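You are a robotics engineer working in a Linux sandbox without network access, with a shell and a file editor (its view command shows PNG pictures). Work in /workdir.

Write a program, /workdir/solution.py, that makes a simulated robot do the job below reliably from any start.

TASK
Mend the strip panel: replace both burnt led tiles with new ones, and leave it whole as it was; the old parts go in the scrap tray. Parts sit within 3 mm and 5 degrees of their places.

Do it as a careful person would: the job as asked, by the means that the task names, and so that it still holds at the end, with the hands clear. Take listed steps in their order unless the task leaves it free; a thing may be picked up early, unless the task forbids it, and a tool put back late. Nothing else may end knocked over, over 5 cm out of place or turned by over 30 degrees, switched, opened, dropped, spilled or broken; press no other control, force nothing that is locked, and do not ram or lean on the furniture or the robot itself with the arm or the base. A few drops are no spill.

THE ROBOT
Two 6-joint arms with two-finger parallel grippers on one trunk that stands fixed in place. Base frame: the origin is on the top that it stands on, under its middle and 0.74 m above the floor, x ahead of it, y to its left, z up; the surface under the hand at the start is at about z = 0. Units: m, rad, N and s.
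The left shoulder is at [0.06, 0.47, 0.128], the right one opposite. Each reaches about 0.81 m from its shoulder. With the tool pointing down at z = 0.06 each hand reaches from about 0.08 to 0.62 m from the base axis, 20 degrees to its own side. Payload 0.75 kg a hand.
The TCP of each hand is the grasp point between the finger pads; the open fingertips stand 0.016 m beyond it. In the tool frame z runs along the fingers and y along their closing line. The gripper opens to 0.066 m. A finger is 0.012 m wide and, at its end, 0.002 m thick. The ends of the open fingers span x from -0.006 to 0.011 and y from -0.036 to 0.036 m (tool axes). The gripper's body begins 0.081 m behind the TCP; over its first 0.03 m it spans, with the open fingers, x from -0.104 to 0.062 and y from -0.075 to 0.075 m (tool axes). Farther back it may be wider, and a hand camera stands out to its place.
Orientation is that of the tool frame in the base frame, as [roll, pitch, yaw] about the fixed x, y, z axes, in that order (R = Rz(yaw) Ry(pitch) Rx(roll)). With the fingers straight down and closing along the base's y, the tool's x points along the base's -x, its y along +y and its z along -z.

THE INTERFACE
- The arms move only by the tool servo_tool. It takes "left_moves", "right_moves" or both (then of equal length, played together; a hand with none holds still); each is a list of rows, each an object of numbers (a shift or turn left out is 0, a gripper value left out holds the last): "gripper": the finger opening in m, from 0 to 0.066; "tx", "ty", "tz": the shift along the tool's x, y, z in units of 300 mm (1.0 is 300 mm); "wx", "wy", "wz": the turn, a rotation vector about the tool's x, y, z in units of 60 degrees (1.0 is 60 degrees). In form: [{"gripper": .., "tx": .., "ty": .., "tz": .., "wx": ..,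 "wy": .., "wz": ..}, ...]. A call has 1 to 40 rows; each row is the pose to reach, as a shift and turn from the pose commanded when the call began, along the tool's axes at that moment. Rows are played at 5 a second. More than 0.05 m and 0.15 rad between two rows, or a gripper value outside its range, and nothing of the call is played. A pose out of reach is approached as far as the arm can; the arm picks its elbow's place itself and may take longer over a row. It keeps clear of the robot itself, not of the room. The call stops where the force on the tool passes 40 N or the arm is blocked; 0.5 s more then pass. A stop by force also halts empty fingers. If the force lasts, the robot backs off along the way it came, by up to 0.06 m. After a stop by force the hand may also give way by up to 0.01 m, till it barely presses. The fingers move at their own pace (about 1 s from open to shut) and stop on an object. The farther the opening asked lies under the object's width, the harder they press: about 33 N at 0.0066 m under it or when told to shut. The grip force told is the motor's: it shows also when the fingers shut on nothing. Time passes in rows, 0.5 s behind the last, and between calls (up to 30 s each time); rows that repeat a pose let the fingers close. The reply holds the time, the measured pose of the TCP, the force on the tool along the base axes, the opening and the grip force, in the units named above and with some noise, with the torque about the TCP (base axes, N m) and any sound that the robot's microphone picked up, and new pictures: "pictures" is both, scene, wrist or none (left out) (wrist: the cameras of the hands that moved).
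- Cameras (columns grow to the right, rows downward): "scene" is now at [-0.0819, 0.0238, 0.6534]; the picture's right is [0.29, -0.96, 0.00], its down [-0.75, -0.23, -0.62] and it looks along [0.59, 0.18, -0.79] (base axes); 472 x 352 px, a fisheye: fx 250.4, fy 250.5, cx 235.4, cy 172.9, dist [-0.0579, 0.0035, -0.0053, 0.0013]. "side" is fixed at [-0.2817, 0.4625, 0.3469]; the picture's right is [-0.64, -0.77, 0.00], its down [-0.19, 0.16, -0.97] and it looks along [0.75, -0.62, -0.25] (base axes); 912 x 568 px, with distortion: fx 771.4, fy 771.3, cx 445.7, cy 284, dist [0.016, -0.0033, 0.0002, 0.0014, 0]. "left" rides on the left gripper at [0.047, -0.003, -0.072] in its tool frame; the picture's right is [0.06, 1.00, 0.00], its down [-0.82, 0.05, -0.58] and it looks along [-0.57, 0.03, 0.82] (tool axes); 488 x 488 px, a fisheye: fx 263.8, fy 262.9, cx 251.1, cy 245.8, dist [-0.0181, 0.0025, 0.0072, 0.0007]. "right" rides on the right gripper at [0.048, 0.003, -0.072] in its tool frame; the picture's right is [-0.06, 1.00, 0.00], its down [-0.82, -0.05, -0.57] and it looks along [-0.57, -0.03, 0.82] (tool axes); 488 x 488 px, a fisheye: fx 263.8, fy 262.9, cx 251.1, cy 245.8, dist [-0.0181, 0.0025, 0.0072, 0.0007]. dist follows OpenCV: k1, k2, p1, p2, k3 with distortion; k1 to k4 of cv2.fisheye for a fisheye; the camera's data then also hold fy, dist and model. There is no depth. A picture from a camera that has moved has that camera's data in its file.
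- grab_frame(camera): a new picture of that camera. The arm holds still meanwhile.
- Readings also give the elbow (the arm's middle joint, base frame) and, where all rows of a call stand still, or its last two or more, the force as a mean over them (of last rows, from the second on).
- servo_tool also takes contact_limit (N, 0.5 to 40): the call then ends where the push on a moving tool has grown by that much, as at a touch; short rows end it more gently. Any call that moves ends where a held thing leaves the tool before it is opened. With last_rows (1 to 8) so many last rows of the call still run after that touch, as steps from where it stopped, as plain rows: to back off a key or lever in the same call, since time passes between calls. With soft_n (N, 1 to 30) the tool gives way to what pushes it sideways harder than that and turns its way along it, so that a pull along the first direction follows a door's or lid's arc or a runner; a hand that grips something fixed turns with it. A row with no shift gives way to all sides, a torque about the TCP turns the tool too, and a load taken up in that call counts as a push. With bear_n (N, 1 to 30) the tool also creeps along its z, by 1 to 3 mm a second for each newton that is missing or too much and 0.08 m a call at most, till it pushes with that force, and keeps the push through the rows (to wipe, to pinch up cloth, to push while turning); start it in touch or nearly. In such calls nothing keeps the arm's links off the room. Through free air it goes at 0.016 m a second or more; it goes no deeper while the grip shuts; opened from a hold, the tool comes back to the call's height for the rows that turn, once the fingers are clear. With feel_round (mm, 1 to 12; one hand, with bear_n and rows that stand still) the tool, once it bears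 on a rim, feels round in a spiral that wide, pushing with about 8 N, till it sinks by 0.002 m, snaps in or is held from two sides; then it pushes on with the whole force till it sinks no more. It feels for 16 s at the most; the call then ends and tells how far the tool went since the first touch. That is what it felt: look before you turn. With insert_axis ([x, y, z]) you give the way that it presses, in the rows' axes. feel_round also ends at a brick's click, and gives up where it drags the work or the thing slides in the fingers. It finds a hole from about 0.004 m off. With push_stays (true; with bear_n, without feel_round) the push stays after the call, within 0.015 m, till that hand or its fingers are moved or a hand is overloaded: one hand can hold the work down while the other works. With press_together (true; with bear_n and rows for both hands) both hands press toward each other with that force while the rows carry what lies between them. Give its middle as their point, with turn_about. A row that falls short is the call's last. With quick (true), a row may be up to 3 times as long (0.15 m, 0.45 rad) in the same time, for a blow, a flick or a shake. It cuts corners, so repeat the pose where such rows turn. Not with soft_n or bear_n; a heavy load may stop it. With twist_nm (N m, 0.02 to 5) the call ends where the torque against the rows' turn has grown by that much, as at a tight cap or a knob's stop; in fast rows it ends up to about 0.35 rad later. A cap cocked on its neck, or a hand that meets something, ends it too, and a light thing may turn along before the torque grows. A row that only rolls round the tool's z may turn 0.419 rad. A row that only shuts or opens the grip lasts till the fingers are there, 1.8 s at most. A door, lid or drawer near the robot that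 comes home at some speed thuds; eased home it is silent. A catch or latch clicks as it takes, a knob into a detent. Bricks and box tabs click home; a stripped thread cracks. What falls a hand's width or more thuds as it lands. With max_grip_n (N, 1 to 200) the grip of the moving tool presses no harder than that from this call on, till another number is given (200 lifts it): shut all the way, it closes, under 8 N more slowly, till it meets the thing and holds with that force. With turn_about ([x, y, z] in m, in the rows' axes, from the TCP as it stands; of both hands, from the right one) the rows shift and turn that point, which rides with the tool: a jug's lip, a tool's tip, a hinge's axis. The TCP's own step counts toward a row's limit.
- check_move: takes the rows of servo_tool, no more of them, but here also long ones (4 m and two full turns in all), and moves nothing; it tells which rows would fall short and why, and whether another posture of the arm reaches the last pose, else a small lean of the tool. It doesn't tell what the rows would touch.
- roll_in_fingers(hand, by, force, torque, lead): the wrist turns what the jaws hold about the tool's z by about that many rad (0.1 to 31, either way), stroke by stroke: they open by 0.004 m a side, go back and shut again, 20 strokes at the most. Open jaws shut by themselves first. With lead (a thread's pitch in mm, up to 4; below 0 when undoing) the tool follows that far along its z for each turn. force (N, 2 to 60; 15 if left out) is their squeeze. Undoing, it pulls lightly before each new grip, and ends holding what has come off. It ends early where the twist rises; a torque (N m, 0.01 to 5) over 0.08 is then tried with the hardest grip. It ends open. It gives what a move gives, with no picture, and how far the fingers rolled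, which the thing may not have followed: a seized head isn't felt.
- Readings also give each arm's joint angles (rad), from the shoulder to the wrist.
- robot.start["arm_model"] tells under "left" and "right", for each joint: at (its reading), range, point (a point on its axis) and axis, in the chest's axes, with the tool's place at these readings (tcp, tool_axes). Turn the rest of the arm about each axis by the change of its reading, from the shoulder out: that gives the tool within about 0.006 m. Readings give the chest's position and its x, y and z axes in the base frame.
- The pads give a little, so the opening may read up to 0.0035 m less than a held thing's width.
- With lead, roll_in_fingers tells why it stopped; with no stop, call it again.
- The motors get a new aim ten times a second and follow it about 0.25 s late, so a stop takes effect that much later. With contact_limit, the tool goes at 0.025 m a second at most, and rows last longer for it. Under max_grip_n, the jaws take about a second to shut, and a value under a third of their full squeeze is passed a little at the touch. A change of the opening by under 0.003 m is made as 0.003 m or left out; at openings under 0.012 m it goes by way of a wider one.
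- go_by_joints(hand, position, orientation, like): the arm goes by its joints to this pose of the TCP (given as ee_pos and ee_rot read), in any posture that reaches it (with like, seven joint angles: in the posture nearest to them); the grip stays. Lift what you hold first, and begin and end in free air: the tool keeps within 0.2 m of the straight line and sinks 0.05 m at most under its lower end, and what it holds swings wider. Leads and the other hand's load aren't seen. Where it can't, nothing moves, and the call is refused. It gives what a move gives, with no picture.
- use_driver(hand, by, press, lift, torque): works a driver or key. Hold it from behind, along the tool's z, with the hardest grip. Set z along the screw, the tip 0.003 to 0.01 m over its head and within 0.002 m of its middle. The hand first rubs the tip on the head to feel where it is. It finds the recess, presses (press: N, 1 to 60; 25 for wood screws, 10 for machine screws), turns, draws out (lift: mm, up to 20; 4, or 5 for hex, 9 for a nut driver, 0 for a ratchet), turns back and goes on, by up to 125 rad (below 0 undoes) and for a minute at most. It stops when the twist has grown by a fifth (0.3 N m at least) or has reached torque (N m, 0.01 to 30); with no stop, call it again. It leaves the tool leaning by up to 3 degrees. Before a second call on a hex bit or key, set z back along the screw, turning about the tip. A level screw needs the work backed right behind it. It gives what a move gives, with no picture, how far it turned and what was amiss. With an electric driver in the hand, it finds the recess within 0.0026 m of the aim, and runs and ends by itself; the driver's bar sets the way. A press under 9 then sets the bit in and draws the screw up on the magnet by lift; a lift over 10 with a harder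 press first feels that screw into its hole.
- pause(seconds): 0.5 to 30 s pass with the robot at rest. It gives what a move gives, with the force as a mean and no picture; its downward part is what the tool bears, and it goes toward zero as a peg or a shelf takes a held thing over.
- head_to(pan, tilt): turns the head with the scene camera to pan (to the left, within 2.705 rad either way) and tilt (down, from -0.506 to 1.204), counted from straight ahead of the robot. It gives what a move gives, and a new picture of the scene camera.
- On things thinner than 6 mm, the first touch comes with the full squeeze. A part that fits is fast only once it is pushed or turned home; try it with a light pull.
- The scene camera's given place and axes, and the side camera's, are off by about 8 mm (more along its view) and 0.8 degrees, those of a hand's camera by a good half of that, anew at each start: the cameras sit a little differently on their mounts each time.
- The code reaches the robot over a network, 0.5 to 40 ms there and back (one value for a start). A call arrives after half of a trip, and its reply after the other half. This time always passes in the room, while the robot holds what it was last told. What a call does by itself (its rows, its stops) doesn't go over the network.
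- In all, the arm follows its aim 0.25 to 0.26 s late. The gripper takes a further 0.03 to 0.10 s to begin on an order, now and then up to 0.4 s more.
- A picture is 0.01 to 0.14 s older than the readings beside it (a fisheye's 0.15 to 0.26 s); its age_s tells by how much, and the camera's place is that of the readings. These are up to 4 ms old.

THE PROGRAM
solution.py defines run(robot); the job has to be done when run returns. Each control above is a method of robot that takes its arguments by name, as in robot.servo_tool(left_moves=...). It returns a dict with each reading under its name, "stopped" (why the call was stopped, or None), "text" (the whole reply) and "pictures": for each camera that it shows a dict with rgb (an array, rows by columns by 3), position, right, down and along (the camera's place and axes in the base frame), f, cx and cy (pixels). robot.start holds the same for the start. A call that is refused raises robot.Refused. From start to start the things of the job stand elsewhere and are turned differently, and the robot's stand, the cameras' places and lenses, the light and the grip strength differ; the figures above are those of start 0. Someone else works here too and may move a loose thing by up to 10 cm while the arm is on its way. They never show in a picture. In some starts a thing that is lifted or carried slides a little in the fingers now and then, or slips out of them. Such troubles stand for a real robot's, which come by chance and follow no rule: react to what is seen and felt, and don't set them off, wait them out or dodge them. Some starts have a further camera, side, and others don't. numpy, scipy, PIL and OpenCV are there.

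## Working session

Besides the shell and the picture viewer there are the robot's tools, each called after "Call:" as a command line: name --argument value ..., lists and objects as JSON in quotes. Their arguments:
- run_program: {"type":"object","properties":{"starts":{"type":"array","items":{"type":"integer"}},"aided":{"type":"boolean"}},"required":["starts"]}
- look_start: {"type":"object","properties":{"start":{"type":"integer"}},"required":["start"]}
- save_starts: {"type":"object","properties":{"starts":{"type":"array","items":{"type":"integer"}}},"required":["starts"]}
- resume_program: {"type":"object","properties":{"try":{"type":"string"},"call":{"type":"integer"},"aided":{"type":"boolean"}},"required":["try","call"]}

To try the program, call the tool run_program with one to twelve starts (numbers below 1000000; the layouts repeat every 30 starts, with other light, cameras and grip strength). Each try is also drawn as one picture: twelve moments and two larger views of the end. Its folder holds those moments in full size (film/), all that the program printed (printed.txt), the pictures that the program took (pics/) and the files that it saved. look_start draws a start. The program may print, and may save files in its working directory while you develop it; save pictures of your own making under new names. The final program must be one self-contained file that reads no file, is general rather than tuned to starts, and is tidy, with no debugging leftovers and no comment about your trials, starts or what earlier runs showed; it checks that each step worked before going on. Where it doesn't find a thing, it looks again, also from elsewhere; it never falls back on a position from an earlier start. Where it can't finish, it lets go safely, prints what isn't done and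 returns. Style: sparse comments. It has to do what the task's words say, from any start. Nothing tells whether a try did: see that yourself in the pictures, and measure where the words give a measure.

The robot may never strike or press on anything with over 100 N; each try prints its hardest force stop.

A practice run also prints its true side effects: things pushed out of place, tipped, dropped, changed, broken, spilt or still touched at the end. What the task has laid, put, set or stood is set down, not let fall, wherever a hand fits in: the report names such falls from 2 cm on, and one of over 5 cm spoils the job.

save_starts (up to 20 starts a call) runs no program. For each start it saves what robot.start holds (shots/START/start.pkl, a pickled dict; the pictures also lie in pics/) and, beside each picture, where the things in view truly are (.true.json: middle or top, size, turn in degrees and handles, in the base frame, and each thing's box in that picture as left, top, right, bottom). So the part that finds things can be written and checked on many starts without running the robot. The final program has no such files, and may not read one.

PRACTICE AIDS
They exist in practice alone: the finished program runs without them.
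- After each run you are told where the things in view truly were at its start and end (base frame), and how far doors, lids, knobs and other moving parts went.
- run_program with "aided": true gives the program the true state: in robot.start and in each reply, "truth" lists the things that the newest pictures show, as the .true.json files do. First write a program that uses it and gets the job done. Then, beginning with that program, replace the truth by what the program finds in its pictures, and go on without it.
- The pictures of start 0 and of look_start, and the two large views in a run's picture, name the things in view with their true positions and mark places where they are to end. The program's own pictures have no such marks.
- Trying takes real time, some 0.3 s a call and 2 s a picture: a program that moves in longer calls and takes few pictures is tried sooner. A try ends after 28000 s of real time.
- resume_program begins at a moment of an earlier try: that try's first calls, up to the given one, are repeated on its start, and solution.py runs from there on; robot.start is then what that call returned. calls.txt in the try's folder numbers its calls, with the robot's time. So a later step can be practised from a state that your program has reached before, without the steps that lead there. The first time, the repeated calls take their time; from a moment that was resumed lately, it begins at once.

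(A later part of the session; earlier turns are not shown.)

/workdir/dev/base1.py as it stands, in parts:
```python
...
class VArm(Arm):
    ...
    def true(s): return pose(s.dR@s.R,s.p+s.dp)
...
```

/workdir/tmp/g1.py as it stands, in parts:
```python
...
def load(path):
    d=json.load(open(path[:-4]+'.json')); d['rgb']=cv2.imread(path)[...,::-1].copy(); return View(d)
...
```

```bash
cd /workdir; cat src/d_job.py; ls; ls runs
```

```text
def grasps(size):
    """Tool poses in a part's frame that pinch it across its width."""
    yaws = np.radians([90, -90, 0, 180] if size is TILE else [90, -90])
    return [down(0, 0, -7 * MM, yaw, lean) @ pose(p=(-2 * MM, 0, -10 * MM))
            for yaw in yaws for lean in np.radians([0, 8, -8, 16, -16, 24, -24])]


def back(T, distance):
    return T @ pose(p=(0, 0, -distance))


def retry(step, *args, tries=4):
    for left in range(tries - 1, -1, -1):
        try:
            return step(*args)
        except Setback as trouble:
            log("SETBACK", step.__name__, trouble)  #D
            if not left:
                raise


class Job:
    def __init__(self, robot):
        self.robot = robot
        self.hands = [Hand(robot, side) for side in ("right", "left")]
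        self.panel = self.scene = None
        self.filled = np.ones(SLOTS, bool)
        self.scrapped = 0

    def slot(self, k):
        return self.panel @ level(0, (k - 2.5) * 8 * PITCH, 0)

    def mask_seat(self, m):
        return self.panel @ level(0, (m - 0.5) * 24 * PITCH, 0)

    def use(self, hand):
        for other in self.hands:
            if other is not hand:
                other.park()

    def survey(self):
        self.use(None)
        self.scene = Survey(View(self.robot.head_to(pan=0.0, tilt=1.05)["pictures"]["scene"]), self.panel)
        self.panel = self.scene.panel
        if self.panel is None or self.scene.tray is None:
            raise Setback("the panel or the scrap tray is not in sight")

    def sight(self, hand, view=None, reach=3, learn=True):
        """Places the hand by the panel's LEDs; gives how many of them show in each slot."""
        view = view or hand.look()
        pattern = np.tile(np.repeat(self.filled, 8), (8, 1))
        found = [(T, seen) for T, seen in find_grids(view, self.panel, pattern, reach, hand.cover())
                 if not hand.fixes or abs(gap(T, self.panel)[2:] / [0.008, 0.05, 0.05, 0.05]).max() < 1]
        if not found:
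            raise Setback("the panel's LEDs are not in sight")
        T, seen = max(found, key=lambda f: f[1].sum())
        log("sight", hand.side, gap(view.T @ inv(view.T) @ T, self.panel), seen.reshape(8, SLOTS, 8).sum((0, 2)))  #D
        view.T = self.panel @ inv(T) @ view.T
        (hand.learn if learn else hand.anchor)(view.T)
        return seen.reshape(8, SLOTS, 8).sum((0, 2))

    def overlook(self, hand, height):
        """A pose from which the hand's camera sees the whole panel."""
        end = np.sign(hand.chain.shoulder[1])
        poses = [self.panel @ down(0, end * 0.07, height, end * np.pi / 2, lean) for lean in np.radians([0, -8, -16])]
        return min(poses, key=lambda T: hand.strain(T, self.scene)[0])

    def calibrate(self, hand):
        """Learns the hand's offsets; gives how burnt each slot looks."""
        self.use(hand)
        views = [View(self.robot.start["pictures"][hand.side]), hand.look()]
        hand.travel(self.overlook(hand, 0.12), grip=OPEN)
        view = hand.look()
        told = hand.mount
        hand.mount = find_mount([view] + views, told)
        log("mount", gap(hand.mount, told))  #D
        view.T = hand.tcp() @ hand.mount
        lit = [self.sight(hand, view, 10)]
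        hand.move(self.overlook(hand, 0.06))
        view = hand.look()
        lit.append(self.sight(hand, view))
        log("bias", np.round(np.degrees(hand.bias[:6]), 1), np.round(hand.bias[6:9] * 1e3))  #D
        top = TopView(view, self.panel, (0.1, 0.15), MM)
        return 64 - np.max(lit, 0) + [top.red[top.patch(self.slot(k), TILE)].sum() / 10 for k in range(SLOTS)]

    def plan(self, size, source, targets, hands=None):
        """The easiest (cost, hand, grasp, target) to take a part from source to one of the targets."""
        room = self.scene.room((source, size + 30 * MM)) if source[2, 3] < 2 * LOOSE_Z else None
        best = (np.inf, None, None, None)
        for hand in hands or self.hands:
            for G in grasps(size):
                first = hand.strain(source @ G, self.scene, room)[0]
                if room is None and abs(G[0, 1]) < 0.5:
                    continue
                for T in targets or [None]:
                    cost = first
                    if T is not None:
                        across = abs((T @ G)[:3, 1] @ self.panel[:3, 0]) > 0.9
                        cost += hand.strain(T @ G, self.scene)[0] if across else np.inf
                    if cost < best[0]:
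                        best = (cost, hand, G, T)
        return best

    def free_spot(self, hand, G, size, source, other=None):
        """A clear place on the table for the part at source, within reach of hand, and of other if given."""
        xy = np.stack(np.meshgrid(np.arange(0.12, 0.48, 0.01), np.arange(-0.36, 0.3, 0.01)), -1).reshape(-1, 2)
        offsets = np.c_[xy, np.zeros(len(xy))]
        room, best = self.scene.room(), (np.inf, None)
        for yaw in [heading(source)] if other is None else heading(self.panel) + np.arange(4) * np.pi / 2:
            T = level(0, 0, LOOSE_Z, yaw)
            outline = apply(T, [[i * size[0] / 2, j * size[1] / 2, 0] for i in (-1, 0, 1) for j in np.linspace(-1, 1, 7)])
            clear = self.scene.sample(room, offsets[:, None] + outline).min(1)
            cost = hand.strain(T @ G, self.scene, room, offsets) + (np.maximum(0.045 - clear, 0) / 0.008) ** 2
            cost += 8 * np.linalg.norm(xy - source[:2, 3], axis=1)
            if other is not None:
                cost += np.min([other.strain(T @ H, self.scene, room, offsets) for H in grasps(size)], 0)
            cost[clear < 0.012] = np.inf
            if cost.min() < best[0]:
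                best = (cost.min(), level(*xy[cost.argmin()], LOOSE_Z, yaw))
        if best[1] is None:
            raise Setback("there is no clear place on the table")
        log("spot", best[0], best[1][:3, 3])  #D
        return best[1]

    def approach(self, hand, goal, size):
        """Brings the open fingers round a part."""
        hand.move(raised(goal, 22 * MM), grip=size[0] + 20 * MM)
        hand.settle(raised(goal, 22 * MM), 2.5 * MM, 8 * MM, 0.03)
        hand.nudge(np.r_[0, 0, goal[2, 3] - hand.tcp()[2, 3]])

    def unplug(self, hand, G, size, seat):
        """Pulls a part straight up off the panel."""
        self.use(hand)
        goal = seat @ G
        hand.travel(back(goal, 0.06), grip=OPEN)
        self.sight(hand)
        self.approach(hand, goal, size)
        self.sight(hand)
        hand.settle(goal)
        hand.seize(size, inv(G))
        hand.held = inv(hand.tcp()) @ seat
        for n in range(16):
            before = hand.force  #D
            hand.nudge(4 * MM * UP, 0.004)
            if hand.tcp()[2, 3] > goal[2, 3] + 7 * MM:
                log("pulled", n, before, gap(hand.tcp(), goal))  #D
                return
        raise Setback("the part does not come off")

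    def set_down(self, hand, place):
        goal = place @ inv(hand.held)
        hand.travel(raised(goal, 0.04))
        if hand.lower(goal) > 6 * MM:
            raise Setback("something lies where the part is to go")
        hand.release()

    def take_off_mask(self, m):
        seat = self.mask_seat(m)
        _, hand, G, _ = self.plan(MASK, seat, None)
        spot = self.free_spot(hand, G, MASK, seat)
        self.unplug(hand, G, MASK, seat)
        self.set_down(hand, spot)

    def find_tray(self, hand, guess):
        top = TopView(hand.look(), level(*guess[:2, 3], TRAY_RIM, heading(self.panel)), (0.2, 0.2), 2 * MM)
        score, tray = top.boxes(top.red, top.black, TRAY, np.pi / 2)[0]
        log("tray", score, tray[:3, 3], np.degrees(heading(tray)))  #D
        if score < 0.2:
            raise Setback("the scrap tray is not in sight")
        return tray

    def scrap(self, k):
        hand = self.hands[0]
        _, _, G, _ = self.plan(TILE, self.slot(k), None, [hand])
        self.unplug(hand, G, TILE, self.slot(k))
        self.filled[k] = False
        tray = self.scene.tray
        for _ in range(4):
            over = level(*tray[:2, 3], CARRY_Z, heading(self.panel))
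            over = min((over @ level(0, 0, 0, a) @ inv(hand.held) for a in (0, np.pi)), key=lambda T: hand.strain(T, self.scene)[0])
            hand.travel(over)
            tray, last = self.find_tray(hand, tray), tray
            if apart(tray, last) < 0.03:
                break
        yaw = heading(tray) + np.pi * round((heading(over @ hand.held) - heading(tray)) / np.pi)
        place = tray @ level(0, (0.028, -0.028)[self.scrapped % 2], 0)
        self.set_down(hand, level(*place[:2, 3], LOOSE_Z + TRAY_FLOOR, yaw))
        self.scrapped += 1

    def spy(self, hand, size, guess):
        """Where the loose part near guess lies, as the hand's camera sees it."""
        view = hand.look()
        if size is MASK:
            top = TopView(view, level(*guess[:2, 3], LOOSE_Z, heading(guess)), (0.09, 0.12), MM)
            score, T = top.boxes(top.dark, np.zeros_like(top.dark), MASK, 0.35)[0]
            log("spy mask", score, gap(T, guess))  #D
            return T if score > 0.7 else None
        for T, seen in find_grids(view, guess, np.ones((8, 8), bool), 8):
            log("spy tile", seen.sum(), gap(T, guess))  #D
            if seen.sum() >= 58 and abs(T[2, 3] - LOOSE_Z) < 10 * MM:
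                return level(*T[:3, 3], heading(T))

    def pick(self, size, seats):
        """Picks up a loose part for one of the seats, passing it over the table if need be."""
        for _ in range(3):
            self.survey()
            found = self.scene.loose(size)
            log("loose", *[np.r_[s, T[:2, 3]] for s, T in found])  #D
            for _, part in sorted(found, key=lambda f: (f[0] < 0.8 * found[0][0], self.plan(size, f[1], seats)[0], apart(f[1], seats[0]))):
                if size is MASK:
                    part = level(*part[:3, 3], heading(self.panel) + wrap(heading(part) - heading(self.panel), np.pi))
                choice = None
                for _ in range(4):
                    cost, hand, G, seat = self.plan(size, part, seats)
                    alone = self.plan(size, part, None)
                    if cost > alone[0] + 6:
                        cost, hand, G, seat = alone
                    log("plan", cost, alone[0], hand and hand.side, seat is not None, hand and np.round(np.degrees(hand.chain.coords(part @ G)[0][3:])))  #D
                    if hand is None or choice and hand is choice[0] and np.linalg.norm(gap(part @ G, choice[1]) / np.repeat([0.03, 0.3], 3)) < 1:
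                        break
                    self.use(hand)
                    choice = hand, part @ G
                    hand.travel(back(part @ G, 0.08), grip=OPEN)
                    part = self.spy(hand, size, part)
                    if part is None:
                        break
                if part is not None and hand is not None:
                    break
            else:
                raise Setback("no part is in sight")
            hand.move(back(part @ G, 0.04))
            part = self.spy(hand, size, part)
            if part is None:
                raise Setback("the part is gone")
            self.approach(hand, part @ G, size)
            hand.settle(part @ G, 2 * MM, 1.2 * MM, 0.02)
            hand.seize(size, inv(hand.tcp()) @ part)
            hand.move(raised(hand.tcp(), 0.06))
            self.gauge(hand)
            if seat is not None:
                return hand, seat
            other = self.plan(size, seats[0], None)[1]
            self.set_down(hand, self.free_spot(hand, inv(hand.held), size, part, other))
        raise Setback("the part cannot be brought within reach")

    def gauge(self, hand, view=None):
        """Measures how the part sits in the fingers."""
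        view = view or hand.look()
        rows, plane = (24, level(0, 0, HOLES_Z)) if hand.size is MASK else (8, np.eye(4))
        prior = hand.tcp() @ hand.held @ plane
        for T, seen in find_grids(view, prior, np.ones((8, rows), bool), 3):
            log("gauge", seen.sum(), gap(T, prior))  #D
            if seen.sum() > 4 * rows and abs(gap(T, prior)[2]) < 8 * MM:
                hand.held = inv(hand.tcp()) @ T @ inv(plane)
                return
        raise Setback("the part in the fingers cannot be made out")

    def plug(self, hand, seat):
        """Lowers the held part into its seat and presses it home."""
        hand.travel(raised(seat @ inv(hand.held), 0.04))
        if hand.size is TILE:
            self.gauge(hand)
        hand.move(raised(seat @ inv(hand.held), 22 * MM))
        free = hand.force[2]
        self.sight(hand, learn=False)
        goal = seat @ inv(hand.held)
        hand.settle(raised(goal, 22 * MM), 0.8 * MM, 5 * MM, 0.008)
        along, way, stalls = self.panel[:3, 1], 0, 0
        for n in range(45):
            e, push = gap(goal, hand.tcp()), hand.force[2] - free
            log("  dn", -e, np.round(push, 1), hand.force)  #D
            if -e[2] < 5.3 * MM:
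                break
            step = np.r_[0.6 * e[:2], -2 * MM if push < 3.5 else MM if push > 8 else 0, 0.6 * e[3:]]
            if push > 3.5:
                stalls += 1
                if way * (e[:3] @ along) < -(0.5 + stalls / 20) * MM or not way:
                    way = np.sign(e[:3] @ along)
                step[:3] += (way * 1.2 * MM - step[:3] @ along) * along
            hand.nudge(step, 0.002)
        else:
            raise Setback("the part does not go in")
        rest = hand.aim
        for push in np.arange(6, 50, 4):
            ran = hand.play([hand.loaded(rest, push)])
            log("  press", push, gap(hand.tcp(), goal), hand.force)  #D
            if "snap" in hand.text or not ran:
                break
        snapped = "snap" in hand.text
        hand.play(hand.chain.line(hand.aim, raised(rest, -2 * MM), 0.008) + [raised(rest, -2 * MM)])
        log("  rest", gap(hand.tcp(), goal), hand.force)  #D
        if not snapped:
            raise Setback("the part does not snap in")
        hand.release()

    def fit_tile(self, k):
        hand, seat = self.pick(TILE, [self.slot(k) @ level(0, 0, 0, a) for a in np.arange(4) * np.pi / 2])
        self.plug(hand, seat)
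        self.filled[k] = True
        self.sight(hand)

    def put_on_mask(self, m):
        hand, seat = self.pick(MASK, [self.mask_seat(m)])
        self.plug(hand, seat)
        self.sight(hand)

    def mend(self):
        self.survey()
        log("panel", self.panel[:3, 3], np.degrees(heading(self.panel)))  #D
        marks = np.min([self.calibrate(hand) for hand in self.hands[::-1]], 0)
        log("marks", np.round(marks))  #D
        burnt = sorted(np.argsort(marks)[-2:])
        for m in sorted({k // 3 for k in burnt}):
            self.take_off_mask(m)
            for k in (k for k in burnt if k // 3 == m):
                self.scrap(k)
                self.fit_tile(k)
            self.put_on_mask(m)
        self.use(None)


def run(robot):
    Job(robot).mend()
__pycache__
build.sh
dev
pics
runs
shots
solution.py
src
start0
tmp
003_start0
004_start0
005_start0
005_start12
005_start4
006_start0
007_start0
008_start30
008_start31
008_start35
008_start38
008_start42
008_start47
008_start55
008_start56
009_start0
010_start0
010_start8
011_start0
011_start12
011_start17
011_start8
```

```bash
cd /workdir; cat runs/011_start0/log.txt | cut -c1-170 | head -220; ls runs/011_start0 runs/011_start0/film; cat shots/0/pics/*scene*.true.json | head -c 2500
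```

```text
  4 panel [0.318 -0.003 0.054] 0.347
  7 mount [6.2 4.7 -5.3|-0.0 0.0 -0.1]
  7 sight left [-11.6 -9.4 3.0|-0.7 1.6 -0.5] [35 60 64 64 53 64]
  9 sight left [0.2 -0.6 -0.8|-0.1 -0.1 -0.0] [41 64 64 64 53 64]
  9 bias [-0.2 -0.1 0.3 -1.7 -0.4 0.4] [1.0 4.0 -1.0]
 13 mount [-3.5 3.1 1.5|0.0 0.1 0.0]
 13 sight right [-21.0 2.0 6.1|3.8 4.4 -1.5] [51 64 64 64 53 64]
 15 sight right [0.5 1.1 0.3|0.6 0.0 -0.6] [51 64 64 64 53 49]
 15 bias [1.4 -0.0 -0.1 -5.8 1.1 -0.0] [8.0 14.0 -1.0]
 15 marks [21.0 0.0 0.0 0.0 18.0 0.0]
 15 spot 1.024 [0.2 -0.11 0.018]
 17 sight right [1.1 -0.3 0.9|-0.5 -0.3 -0.1] [51 64 64 64 53 59]
 19 settle 1 [0.7 2.1 2.6|0.5 -0.0 -0.2]
 21 sight right [0.5 -0.0 -3.7|-0.0 0.1 -0.0] [51 64 64 64 53 32]
 22 settle 1 [0.4 -0.5 0.3|0.2 -0.0 -0.3]
 23 seize 0.052
Traceback (most recent call last):
  File "solution.py", line 927, in run
    _run(_REC)
    ~~~~^^^^^^
  File "solution.py", line 881, in run
    Job(robot).mend()
    ~~~~~~~~~~~~~~~^^
  File "solution.py", line 872, in mend
    self.take_off_mask(m)
    ~~~~~~~~~~~~~~~~~~^^^
  File "solution.py", line 719, in take_off_mask
    self.unplug(hand, G, MASK, seat)
    ~~~~~~~~~~~^^^^^^^^^^^^^^^^^^^^^
  File "solution.py", line 698, in unplug
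    hand.seize(size, inv(G))
    ~~~~~~~~~~^^^^^^^^^^^^^^
  File "solution.py", line 532, in seize
    raise Setback("the fingers did not close on the part")
<run_path>.Setback: the fingers did not close on the part

runs/011_start0:
calls.txt
film
film.png
log.pkl
log.txt
pics
printed.txt
solution.py

runs/011_start0/film:
00_0s.png
01_6s.png
02_6s.png
03_7s.png
04_13s.png
05_13s.png
06_19s.png
07_19s.png
08_24s.png
09_31s.png
10_31s.png
11_31s.png
{"time_s": 0.0, "things": [{"name": "led tile", "centre": [0.31, 0.086, 0.044], "size": [0.038, 0.038, 0.016], "yaw": -90.0, "tilt": 0, "foot_top_z": [0.036, 0.052]}, {"name": "led tile", "centre": [0.439, -0.013, 0.008], "size": [0.038, 0.038, 0.016], "yaw": -6.0, "tilt": 0, "foot_top_z": [0.0, 0.016], "box": [282, 169, 296, 182]}, {"name": "led tile", "centre": [0.31, 0.009, 0.044], "size": [0.038, 0.038, 0.016], "yaw": -90.0, "tilt": 0, "foot_top_z": [0.036, 0.052]}, {"name": "led tile", "centre": [0.31, -0.029, 0.044], "size": [0.038, 0.038, 0.016], "yaw": -90.0, "tilt": 0, "foot_top_z": [0.036, 0.052], "box": [283, 196, 297, 209]}, {"name": "led tile", "centre": [0.31, -0.068, 0.044], "size": [0.038, 0.038, 0.016], "yaw": -90.0, "tilt": 0, "foot_top_z": [0.036, 0.052]}, {"name": "led tile", "centre": [0.158, 0.007, 0.008], "size": [0.038, 0.038, 0.016], "yaw": -18.0, "tilt": 0, "foot_top_z": [0.0, 0.016], "box": [255, 243, 274, 262]}, {"name": "louvred mask", "centre": [0.31, 0.048, 0.046], "size": [0.115, 0.045, 0.019], "yaw": -90.0, "tilt": 0, "foot_top_z": [0.036, 0.055], "box": [244, 185, 286, 211]}, {"name": "louvred mask", "centre": [0.31, -0.068, 0.046], "size": [0.115, 0.045, 0.019], "yaw": -90.0, "tilt": 0, "foot_top_z": [0.036, 0.055], "box": [281, 194, 322, 220]}, {"name": "burnt led tile", "centre": [0.31, 0.048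, 0.044], "size": [0.038, 0.038, 0.016], "yaw": -90.0, "tilt": 0, "foot_top_z": [0.036, 0.052]}, {"name": "burnt led tile", "centre": [0.31, -0.106, 0.044], "size": [0.038, 0.038, 0.016], "yaw": -90.0, "tilt": 0, "foot_top_z": [0.036, 0.052], "box": [309, 202, 322, 215]}, {"name": "scrap tray inside", "top": [0.33, -0.285, 0.004], "size": [0.12, 0.1], "yaw": -90.0}, {"name": "scrap tray", "centre": [0.33, -0.285, 0.013], "size": [0.13, 0.11, 0.026], "yaw": -90.0, "tilt": 0, "foot_top_z": [0.0, 0.026], "box": [343, 199, 384, 245]}, {"name": "leaflet", "centre": [0.623, 0.054, 0.133], "size": [0.42, 0.193, 0.265], "yaw": -85.0, "tilt": 0, "foot_top_z": [0.0, 0.265], "box": [220, 63, 354, 165]}, {"name": "blue driver", "centre": [0.36, 0.475, 0.01], "size": [0.018, 0.044, 0.02], "yaw": -89.0, "tilt": 0, "foot_top_z": [0.0, 0.02], "box": [144, 154, 153, 168]}, {"name": "short green bar", "centre": [0.265, 0.475, 0.009], "size": [0.04, 0.012, 0.018], "yaw": -2.0, "tilt": 0, "foot_top_z": [0.0, 0.018], "box": [132, 177, 140, 187]}]}
```

View /workdir/start0/pics/000_scene.png

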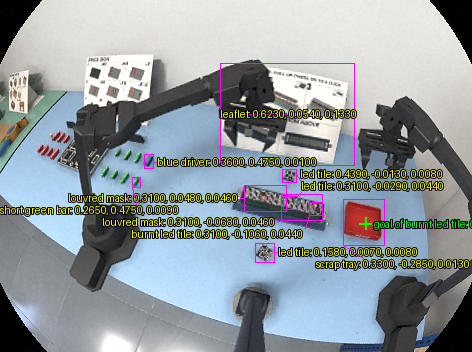

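```bash
cd /workdir; cat runs/011_start12/log.txt | cut -c1-150 | head -330; ls runs/011_start12/pics | head -80
```

```text
  4 panel [0.315 -0.013 0.054] -0.412
  7 mount [3.7 -1.7 5.2|-0.1 0.5 -0.0]
  7 sight left [-7.6 -8.1 8.2|-3.0 2.6 4.2] [33 61 64 64 53 64]
  9 sight left [-0.6 -0.8 -0.2|0.0 -0.0 0.0] [20 63 64 64 53 64]
  9 bias [0.7 0.2 0.4 -3.4 0.6 -3.3] [6.0 -4.0 1.0]
 13 mount [3.7 8.3 -7.6|-0.0 0.0 -0.0]
 13 sight right [-7.1 11.0 2.9|1.8 -0.0 -1.0] [51 64 64 64 53 60]
 15 sight right [0.3 -0.1 -0.8|0.2 0.1 -0.1] [51 64 64 64 53 64]
 15 bias [-0.0 0.1 0.2 -1.1 1.3 -1.1] [8.0 -1.0 2.0]
 15 marks [20.0 0.0 0.0 0.0 18.0 0.0]
 15 spot 0.917 [0.2 -0.07 0.018]
 17 sight right [-0.3 -0.3 0.7|-0.2 -0.1 0.1] [51 64 64 64 53 64]
 19 settle 1 [0.2 -0.4 0.1|0.2 0.1 0.2]
 21 sight right [0.4 -0.1 -2.2|-0.1 0.1 -0.1] [51 64 64 64 53 44]
 31 settle 9 [-0.3 0.3 1.5|-0.0 -0.1 0.2]
 32 seize 0.043
 36    >> heard: pop
 36 pulled 3 [3.0 3.3 -20.0] [-0.5 -1.2 7.2|-0.4 0.4 -0.1]
 45 lower [-0.2 0.4 -0.1|0.1 -0.0 -0.0] 1.400 [0.7 0.8 10.6]
 49 sight right [0.1 0.4 2.3|0.1 -0.1 -0.0] [55 64 64 64 53 44]
 50 settle 0 [-1.4 -1.9 -5.4|-0.2 0.4 0.0]
 52 sight right [-0.0 -0.6 -2.6|-0.0 0.2 -0.0] [54 64 64 64 38 18]
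 56 settle 4 [0.4 0.9 1.1|0.1 -0.3 -0.1]
 57 seize 0.037
 60    >> heard: pop
 61 pulled 3 [-0.7 -0.4 -1.7] [-0.6 -1.3 7.1|-0.7 0.8 0.1]
 63 tray 0.630 [0.332 -0.286 0.026] -0.502
 72 lower [0.1 0.3 -0.3|0.1 -0.1 -0.1] 2.100 [-1.8 -1.9 11.4]
 76 loose [0.823 0.435 0.15] [0.778 0.42 0.025] [0.548 0.192 -0.105] [0.523 0.19 -0.038] [0.467 0.358 0.512] [0.452 0.262 0.515]
 76 plan 8.957 3.265 right True [15.0 -4.0 75.0]
 78 spy tile 64 [9.1 -0.6 2.4|0.5 -0.0 2.5]
 78 plan 3.547 3.547 left False [-3.0 -16.0 -13.0]
 81 spy tile 64 [-0.4 3.3 -2.2|0.5 -0.9 -0.1]
 81 plan 3.398 3.398 left False [-4.0 -16.0 -13.0]
 83 spy tile 64 [-0.4 -0.2 -0.6|1.0 -0.6 -0.1]
 85 settle 1 [0.0 0.7 -0.4|-0.1 0.0 0.2]
 91 settle 5 [-0.3 -0.6 1.0|-0.2 -0.1 -0.0]
 92 seize 0.037
 94 gauge 64 [0.2 0.6 0.0|0.2 -0.3 0.0]
 94 spot 4.797 [0.19 0.05 0.018]
104 lower [-0.7 -0.5 0.3|-0.3 0.2 -0.2] 2.200 [0.4 3.9 7.5]
108 loose [0.83 0.435 0.15] [0.689 0.182 0.047] [0.545 0.192 -0.105] [0.528 0.19 -0.038] [0.462 0.358 0.512] [0.455 0.262 0.518]
108 plan 1.380 0.000 right True [8.0 -0.0 270.0]
110 spy tile 64 [7.5 3.1 1.8|0.1 0.1 -0.2]
110 plan 1.537 0.000 right True [8.0 -0.0 270.0]
112 spy tile 64 [0.4 0.4 0.4|0.1 -0.1 -0.2]
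113 settle 0 [-0.1 1.5 1.0|0.9 0.5 -0.3]
115 settle 1 [1.4 -0.6 -0.4|0.1 -0.0 -0.2]
116 seize 0.037
118 gauge 63 [-1.5 -0.4 1.9|-0.1 -0.1 0.0]
120 gauge 64 [-0.0 -0.1 0.1|-0.2 -0.1 -0.0]
122 sight right [-0.1 -0.1 2.8|0.1 -0.1 -0.0] [0 8 64 64 35 10]
127 settle 5 [-0.2 0.3 0.4|0.3 -0.1 0.1]
127   dn [0.2 -0.3 21.6|-0.3 0.1 -0.1] -4.300 [-1.0 -1.3 -2.2]
128   dn [1.0 0.9 21.8|0.1 -0.1 -0.2] -1.600 [0.4 -0.4 0.5]
129   dn [2.0 2.2 22.2|0.5 -0.4 -0.3] -1.900 [1.5 1.8 0.2]
130   dn [0.8 1.6 20.7|0.5 -0.1 0.0] -1.200 [1.1 3.0 0.9]
131   dn [0.0 0.8 20.4|0.2 -0.0 0.2] -0.800 [0.2 1.0 1.3]
132   dn [0.2 0.6 19.4|0.3 -0.1 0.2] -1.000 [0.9 0.7 1.1]
133   dn [0.2 -0.1 18.0|0.4 -0.2 -0.1] -0.700 [0.4 0.7 1.4]
134   dn [-1.3 -2.2 13.7|-0.7 0.5 0.1] -2.000 [-2.4 -3.3 0.1]
135   dn [0.7 0.1 12.7|-0.0 -0.0 -0.0] -0.100 [-0.8 -0.8 2.0]
136   dn [1.5 1.0 12.0|0.1 -0.2 0.0] -0.600 [0.3 -0.6 1.5]
137   dn [1.0 0.2 10.5|0.2 -0.2 -0.1] -0.600 [0.0 0.3 1.5]
138   dn [0.3 0.2 8.0|0.1 -0.0 -0.3] -1.600 [-1.0 -1.5 0.5]
139   dn [0.3 0.6 6.5|0.0 0.1 -0.2] -1.300 [0.0 0.5 0.8]
140   dn [0.3 0.5 6.0|0.1 0.1 -0.2] 7.000 [-0.3 0.1 9.1]
141   dn [0.2 0.5 6.1|0.3 -0.0 -0.1] 7.400 [0.8 1.2 9.5]
142   dn [0.2 0.5 6.0|0.3 -0.1 -0.1] 6.300 [0.9 3.2 8.4]
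143   dn [0.2 0.4 6.0|0.4 -0.1 -0.1] 6.000 [3.3 4.4 8.1]
144   dn [-0.3 -1.0 6.2|0.1 -0.1 0.2] 0.300 [0.8 3.5 2.4]
145   dn [-0.3 -1.0 6.1|0.1 -0.1 0.2] 3.800 [0.8 2.1 5.9]
146   dn [-0.3 -1.0 6.1|0.1 -0.1 0.2] 4.500 [-1.4 -0.1 6.6]
147   dn [-0.3 -1.0 6.0|-0.0 0.0 0.2] 4.600 [-1.4 -1.1 6.7]
148   dn [-0.3 -0.8 6.0|-0.3 0.0 0.2] 5.900 [-3.1 -4.3 8.0]
149   dn [0.5 -0.0 6.1|-0.3 -0.1 -0.1] 7.600 [-0.4 -2.2 9.7]
150   dn [0.7 0.3 6.1|-0.3 -0.1 -0.1] 6.800 [-1.9 -5.3 8.9]
151   dn [0.7 0.4 6.1|-0.4 0.0 -0.2] 4.800 [-2.3 -4.4 6.9]
152   dn [0.7 0.5 6.1|-0.3 0.0 -0.2] 5.800 [-2.6 -4.6 7.9]
153   dn [0.6 0.8 6.1|-0.1 -0.0 -0.3] 7.100 [-3.3 -6.4 9.2]
154   dn [0.6 0.9 6.1|-0.1 -0.0 -0.2] 8.900 [-1.9 -6.3 11.0]
155   dn [0.7 0.9 6.1|-0.3 -0.0 -0.2] 7.900 [-4.4 -10.0 10.0]
156   dn [0.7 0.9 6.1|-0.3 -0.0 -0.2] 7.600 [-4.8 -11.2 9.7]
157   dn [0.7 0.9 6.1|-0.1 0.2 0.0] 8.400 [-4.4 -11.5 10.5]
158   dn [0.8 0.9 6.1|-0.1 0.2 0.0] 7.500 [-4.6 -12.2 9.6]
159   dn [0.8 0.9 6.1|-0.1 0.2 0.0] 8.600 [-5.5 -14.6 10.7]
160   dn [0.8 1.0 6.1|-0.2 0.3 0.0] 7.500 [-6.0 -14.6 9.6]
161   dn [0.9 1.0 6.1|-0.3 0.2 0.0] 9.500 [-5.4 -15.6 11.6]
162   dn [0.9 1.1 6.1|-0.4 0.1 0.1] 7.700 [-5.3 -15.8 9.8]
163   dn [0.9 1.1 6.1|-0.4 0.1 0.1] 9.500 [-4.1 -14.7 11.6]
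164    >> heard: pop
164   dn [1.1 1.3 6.1|-0.4 -0.0 -0.1] 8.200 [-4.6 -15.9 10.3]
165   dn [1.2 1.3 6.1|-0.5 -0.1 -0.1] 9.400 [-3.3 -16.9 11.5]
166   dn [1.2 1.4 6.1|-0.5 -0.1 -0.1] 7.600 [-3.5 -17.5 9.7]
167   dn [1.3 1.4 6.1|-0.5 -0.1 -0.1] 10.500 [-2.0 -17.6 12.6]
168   dn [1.4 1.5 6.1|-0.5 -0.1 -0.1] 6.500 [-4.1 -20.3 8.6]
169   dn [1.5 1.5 6.1|-0.4 -0.2 0.0] 10.900 [-3.4 -19.0 13.0]
170   dn [1.7 1.7 6.1|-0.1 0.1 -0.1] 9.600 [-2.9 -19.7 11.7]
171   dn [1.9 1.8 6.1|-0.0 0.1 -0.2] 8.000 [-3.1 -20.7 10.1]
Traceback (most recent call last):
  File "solution.py", line 927, in run
    _run(_REC)
    ~~~~^^^^^^
  File "solution.py", line 881, in run
    Job(robot).mend()
    ~~~~~~~~~~~~~~~^^
  File "solution.py", line 875, in mend
    self.fit_tile(k)
    ~~~~~~~~~~~~~^^^
  File "solution.py", line 856, in fit_tile
    self.plug(hand, seat)
    ~~~~~~~~~^^^^^^^^^^^^
  File "solution.py", line 840, in plug
    raise Setback("the part does not go in")
<run_path>.Setback: the part does not go in

000_left.json
000_left.png
000_right.json
000_right.png
000_scene.json
000_scene.png
000_side.json
000_side.png
004_scene.json
004_scene.png
005_left.json
005_left.png
008_left.json
008_left.png
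010_left.json
010_left.png
013_right.json
013_right.png
015_right.json
015_right.png
018_right.json
018_right.png
020_right.json
020_right.png
024_right.json
024_right.png
058_right.json
058_right.png
061_right.json
061_right.png
074_right.json
074_right.png
090_scene.json
090_scene.png
093_right.json
093_right.png
098_left.json
098_left.png
100_left.json
100_left.png
112_left.json
112_left.png
128_scene.json
128_scene.png
130_right.json
130_right.png
132_right.json
132_right.png
139_right.json
139_right.png
141_right.json
141_right.png
143_right.json
143_right.png
```

View /workdir/start0/pics/000_side.png

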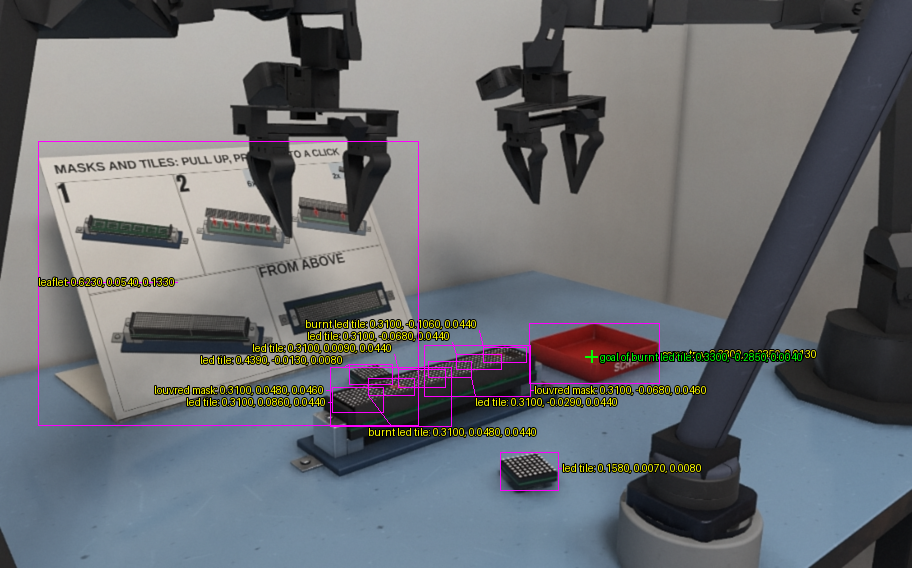

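```bash
cd /workdir; python3 - <<'E'
import json,glob
for s in range(30):
    seen={}
    for f in glob.glob(f'shots/{s}/pics/*.true.json'):
        for t in json.load(open(f))['things']:
            if t['name']=='led tile' and t['centre'][2]<0.02: seen[tuple(t['centre'][:2])]=t['yaw']
    print(s,seen, len(glob.glob(f'shots/{s}/pics/*side.png')))
E
cat dev/mont.py
```

```text
0 {(0.439, -0.013): -6.0, (0.158, 0.007): -18.0} 1
1 {(0.278, 0.251): 147.0, (0.412, 0.014): 42.0} 1
2 {(0.403, 0.244): 27.0, (0.388, -0.101): 10.0} 1
3 {(0.392, 0.075): -153.0, (0.152, 0.231): -34.0} 1
4 {(0.401, 0.324): 83.0, (0.434, 0.118): 142.0} 1
5 {(0.416, -0.022): -93.0, (0.214, 0.015): -166.0} 1
6 {(0.353, 0.245): -121.0, (0.342, -0.102): -53.0} 1
7 {(0.266, 0.286): 163.0, (0.136, 0.161): 133.0} 1
8 {(0.361, 0.199): 48.0, (0.114, -0.022): 145.0} 1
9 {(0.391, 0.181): -139.0, (0.475, 0.17): 9.0} 1
10 {(0.227, 0.172): 70.0, (0.22, 0.012): -134.0} 1
11 {(0.101, -0.076): 133.0, (0.397, -0.075): -121.0} 1
12 {(0.424, 0.029): 168.0, (0.438, 0.156): -128.0} 1
13 {(0.418, 0.165): -168.0, (0.159, 0.029): -34.0} 1
14 {(0.3, 0.287): 125.0, (0.388, -0.044): -25.0} 1
15 {(0.38, 0.238): -96.0, (0.386, 0.138): 53.0} 1
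16 {(0.11, 0.055): 163.0, (0.16, -0.021): -155.0} 1
17 {(0.261, 0.271): 0.0, (0.322, 0.118): 74.0} 1
18 {(0.163, -0.084): -100.0, (0.285, 0.226): 54.0} 1
19 {(0.386, 0.151): -34.0, (0.185, 0.22): 8.0} 1
20 {(0.161, 0.063): 176.0, (0.341, 0.148): 96.0} 1
21 {(0.22, 0.193): -128.0, (0.187, 0.034): -178.0} 1
22 {(0.217, 0.142): 143.0, (0.41, 0.118): -91.0} 1
23 {(0.19, -0.028): -90.0, (0.469, 0.134): 159.0} 1
24 {(0.42, -0.059): 22.0, (0.306, 0.273): 141.0} 1
25 {(0.457, 0.025): -28.0, (0.413, -0.05): 110.0} 1
26 {(0.097, 0.077): 131.0, (0.466, -0.039): -111.0} 1
27 {(0.18, 0.073): -164.0, (0.405, -0.135): 1.0} 1
28 {(0.191, 0.245): 38.0, (0.338, 0.324): -8.0} 1
29 {(0.237, 0.007): 37.0, (0.4, 0.124): -100.0} 1
import sys,cv2,numpy as np,glob
# usage: mont.py out cols scale crop(x0,y0,x1,y1|-) files...
out,cols,sc,crop=sys.argv[1],int(sys.argv[2]),float(sys.argv[3]),sys.argv[4]
ims=[]
for f in sys.argv[5:]:
    a=cv2.imread(f)
    if crop!='-':
        x0,y0,x1,y1=map(int,crop.split(',')); a=a[y0:y1,x0:x1]
    a=cv2.resize(a,None,fx=sc,fy=sc,interpolation=cv2.INTER_CUBIC if sc>1 else cv2.INTER_AREA)
    cv2.putText(a,f.split('/')[-1][:-4],(3,14),0,0.45,(0,255,255),1)
    ims.append(a)
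h=max(i.shape[0] for i in ims); w=max(i.shape[1] for i in ims)
ims=[cv2.copyMakeBorder(i,0,h-i.shape[0],0,w-i.shape[1],0) for i in ims]
while len(ims)%cols: ims.append(np.zeros_like(ims[0]))
cv2.imwrite(out,np.vstack([np.hstack(ims[i:i+cols]) for i in range(0,len(ims),cols)]))
```

```bash
cd /workdir; python3 - <<'E'
import json,glob,cv2,numpy as np
ims=[]
for s in range(30):
    for f in glob.glob(f'shots/{s}/pics/*side.true.json'):
        im=cv2.imread(f.replace('.true.json','.png'))
        for t in json.load(open(f))['things']:
            if t['name']=='led tile' and t['centre'][2]<0.02 and 'box' in t:
                b=t['box'];cx,cy=(b[0]+b[2])//2,(b[1]+b[3])//2
                if b[2]-b[0]>35 and 45<cx<im.shape[1]-45 and 35<cy<im.shape[0]-35:
                    c=cv2.resize(im[cy-35:cy+35,cx-45:cx+45],None,fx=3.5,fy=3.5,interpolation=cv2.INTER_CUBIC)
                    c=(255*(c/255.)**0.6).astype(np.uint8)
                    cv2.putText(c,f"{s} {t['yaw']}",(3,15),0,0.5,(0,255,255),1)
                    ims.append(c)
print(len(ims))
ims=ims[:16]
while len(ims)%4: ims.append(0*ims[0])
cv2.imwrite('tmp/sp.png',np.vstack([np.hstack(ims[i:i+4]) for i in range(0,len(ims),4)]))
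E
```

```text
38
```

View /workdir/tmp/sp.png

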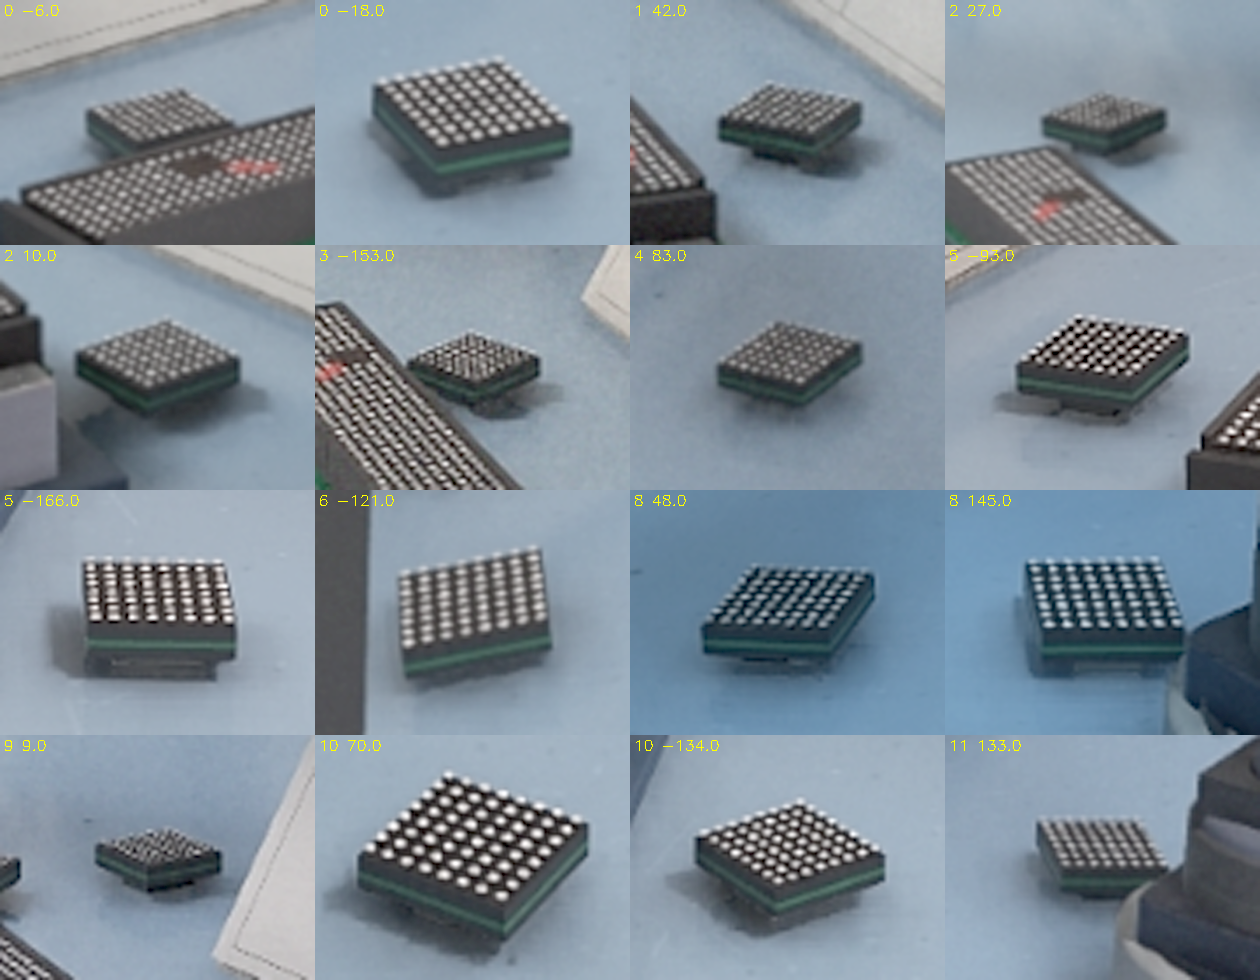

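```bash
cd /workdir; grep -n "sight\|gauge\|seize" runs/011_start17/log.txt runs/011_start8/log.txt | cut -c1-140 | head -70; ls runs/011_start8/pics | grep png | tr '\n' ' '
```

```text
runs/011_start17/log.txt:3:  7 sight left [-18.8 -14.5 3.3|-1.9 1.1 -1.5] [23 55 64 64 53 64]
runs/011_start17/log.txt:4:  9 sight left [-0.3 -0.2 -0.3|-0.1 -0.1 0.0] [9 50 64 64 53 64]
runs/011_start17/log.txt:7: 13 sight right [-11.2 -5.7 -2.8|-0.3 -0.6 -1.5] [51 64 64 64 53 63]
runs/011_start17/log.txt:8: 15 sight right [0.7 -1.0 -1.0|-0.1 -0.0 -0.3] [51 64 64 64 53 63]
runs/011_start17/log.txt:12: 17 sight right [0.2 0.3 0.8|0.0 0.0 0.1] [51 64 64 64 53 64]
runs/011_start17/log.txt:14: 21 sight right [1.2 -0.4 -2.3|-0.1 -0.1 -0.1] [51 64 64 64 53 46]
runs/011_start17/log.txt:16: 24 seize 0.043
runs/011_start17/log.txt:20: 42 sight right [-1.0 0.4 2.6|-0.0 -0.0 0.1] [56 64 64 64 53 26]
runs/011_start17/log.txt:22: 45 sight right [0.7 -0.7 -2.6|0.0 0.0 -0.2] [57 64 64 64 40 13]
runs/011_start17/log.txt:24: 49 seize 0.037
runs/011_start17/log.txt:36: 77 seize 0.037
runs/011_start17/log.txt:37: 79 gauge 63 [0.5 0.7 0.7|0.1 0.4 0.1]
runs/011_start17/log.txt:47: 98 seize 0.037
runs/011_start17/log.txt:48:100 gauge 64 [0.5 -0.2 1.9|0.2 0.4 -0.3]
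runs/011_start17/log.txt:49:102 gauge 63 [-0.0 -0.0 0.0|-0.0 0.1 0.0]
runs/011_start17/log.txt:50:104 sight right [0.1 -0.2 2.3|-0.1 0.0 -0.0] [0 24 64 64 49 8]
runs/011_start8/log.txt:3:  7 sight left [13.5 7.3 -6.7|2.8 -2.2 -0.6] [43 64 64 64 53 64]
runs/011_start8/log.txt:4:  9 sight left [0.3 -0.2 -0.4|-0.1 -0.1 -0.1] [43 64 64 64 53 64]
runs/011_start8/log.txt:7: 13 sight right [-6.8 8.4 6.4|2.9 1.7 -0.7] [51 64 64 64 53 64]
runs/011_start8/log.txt:8: 15 sight right [-0.2 1.1 -0.5|0.1 -0.0 -0.1] [51 64 64 64 53 54]
runs/011_start8/log.txt:12: 17 sight right [0.5 -0.3 0.6|-0.1 -0.0 0.0] [51 64 64 64 53 64]
runs/011_start8/log.txt:14: 21 sight right [-0.6 -0.3 -2.3|-0.0 -0.0 0.0] [51 64 64 64 53 32]
runs/011_start8/log.txt:16: 23 seize 0.043
runs/011_start8/log.txt:20: 40 sight right [-0.3 0.0 2.0|-0.0 0.1 0.0] [51 64 64 64 53 31]
runs/011_start8/log.txt:22: 43 sight right [-0.2 0.1 -3.1|0.0 -0.0 0.0] [52 64 64 64 36 12]
runs/011_start8/log.txt:24: 45 seize 0.036
runs/011_start8/log.txt:40: 78 seize 0.036
runs/011_start8/log.txt:41: 80 gauge 64 [-0.4 -0.1 1.8|0.3 0.4 -0.3]
runs/011_start8/log.txt:42: 82 gauge 64 [0.0 0.0 -0.0|0.2 0.0 0.0]
runs/011_start8/log.txt:43: 84 sight right [-0.1 -0.3 3.1|-0.1 -0.0 -0.0] [0 24 64 64 46 28]
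runs/011_start8/log.txt:62:103 sight right [0.0 0.3 4.7|0.1 0.0 -0.1] [64 64 64 64 41 21]
runs/011_start8/log.txt:70:118 seize 0.043
runs/011_start8/log.txt:71:120 gauge 159 [0.3 2.0 -4.9|0.4 -0.1 -0.0]
runs/011_start8/log.txt:72:123 sight right [0.2 -0.4 -4.8|0.0 0.0 -0.0] [0 0 0 0 45 59]
runs/011_start8/log.txt:92:145 sight right [0.1 0.2 4.2|-0.0 -0.0 0.0] [64 64 64 64 53 50]
runs/011_start8/log.txt:94:147 sight right [1.9 1.0 -3.3|0.1 -0.1 0.1] [0 0 53 64 53 64]
runs/011_start8/log.txt:96:151 sight right [-0.3 0.6 -1.3|0.1 0.1 0.0] [0 0 19 64 53 64]
runs/011_start8/log.txt:98:158 seize 0.043
runs/011_start8/log.txt:102:174 sight right [0.3 -0.8 1.4|-0.2 -0.1 -0.1] [0 0 42 64 54 64]
runs/011_start8/log.txt:104:178 sight right [-0.3 0.6 -2.4|-0.1 0.1 0.0] [0 0 10 64 54 64]
runs/011_start8/log.txt:106:180 seize 0.036
runs/011_start8/log.txt:123:215 seize 0.036
runs/011_start8/log.txt:124:217 gauge 61 [0.3 0.7 2.2|-0.1 -0.3 -0.1]
runs/011_start8/log.txt:125:219 gauge 64 [0.0 -0.0 -0.1|0.1 -0.1 0.0]
runs/011_start8/log.txt:126:221 sight left [-0.9 0.2 0.2|-0.0 -0.1 0.0] [33 64 64 0 0 64]
000_left.png 000_right.png 000_scene.png 000_side.png 004_scene.png 005_left.png 008_left.png 010_left.png 013_right.png 015_right.png 018_right.png 020_right.png 024_right.png 047_right.png 051_right.png 061_right.png 077_scene.png 080_right.png 082_right.png 085_right.png 087_right.png 095_right.png 098_right.png 100_right.png 121_right.png 124_scene.png 126_right.png 128_right.png 141_right.png 144_right.png 168_right.png 170_right.png 175_right.png 200_right.png 204_right.png 215_right.png 231_scene.png 233_right.png 235_right.png 239_left.png 241_left.png 247_left.png 249_left.png 251_left.png 
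```

```bash
cd /workdir; python3 - <<'E'
import cv2,numpy as np
ims=[]
for f in ['runs/011_start8/pics/098_right.png','runs/011_start8/pics/100_right.png','runs/011_start8/pics/249_left.png','runs/011_start8/pics/251_left.png']:
    a=cv2.imread(f)[94:424,80:410]; a=cv2.resize(a,None,fx=1.9,fy=1.9,interpolation=cv2.INTER_CUBIC)
    ims.append((255*(a/255.)**0.6).astype(np.uint8))
cv2.imwrite('tmp/a.png',np.vstack([np.hstack(ims[:2]),np.hstack(ims[2:])]))
E
```

```text
(no output)
```

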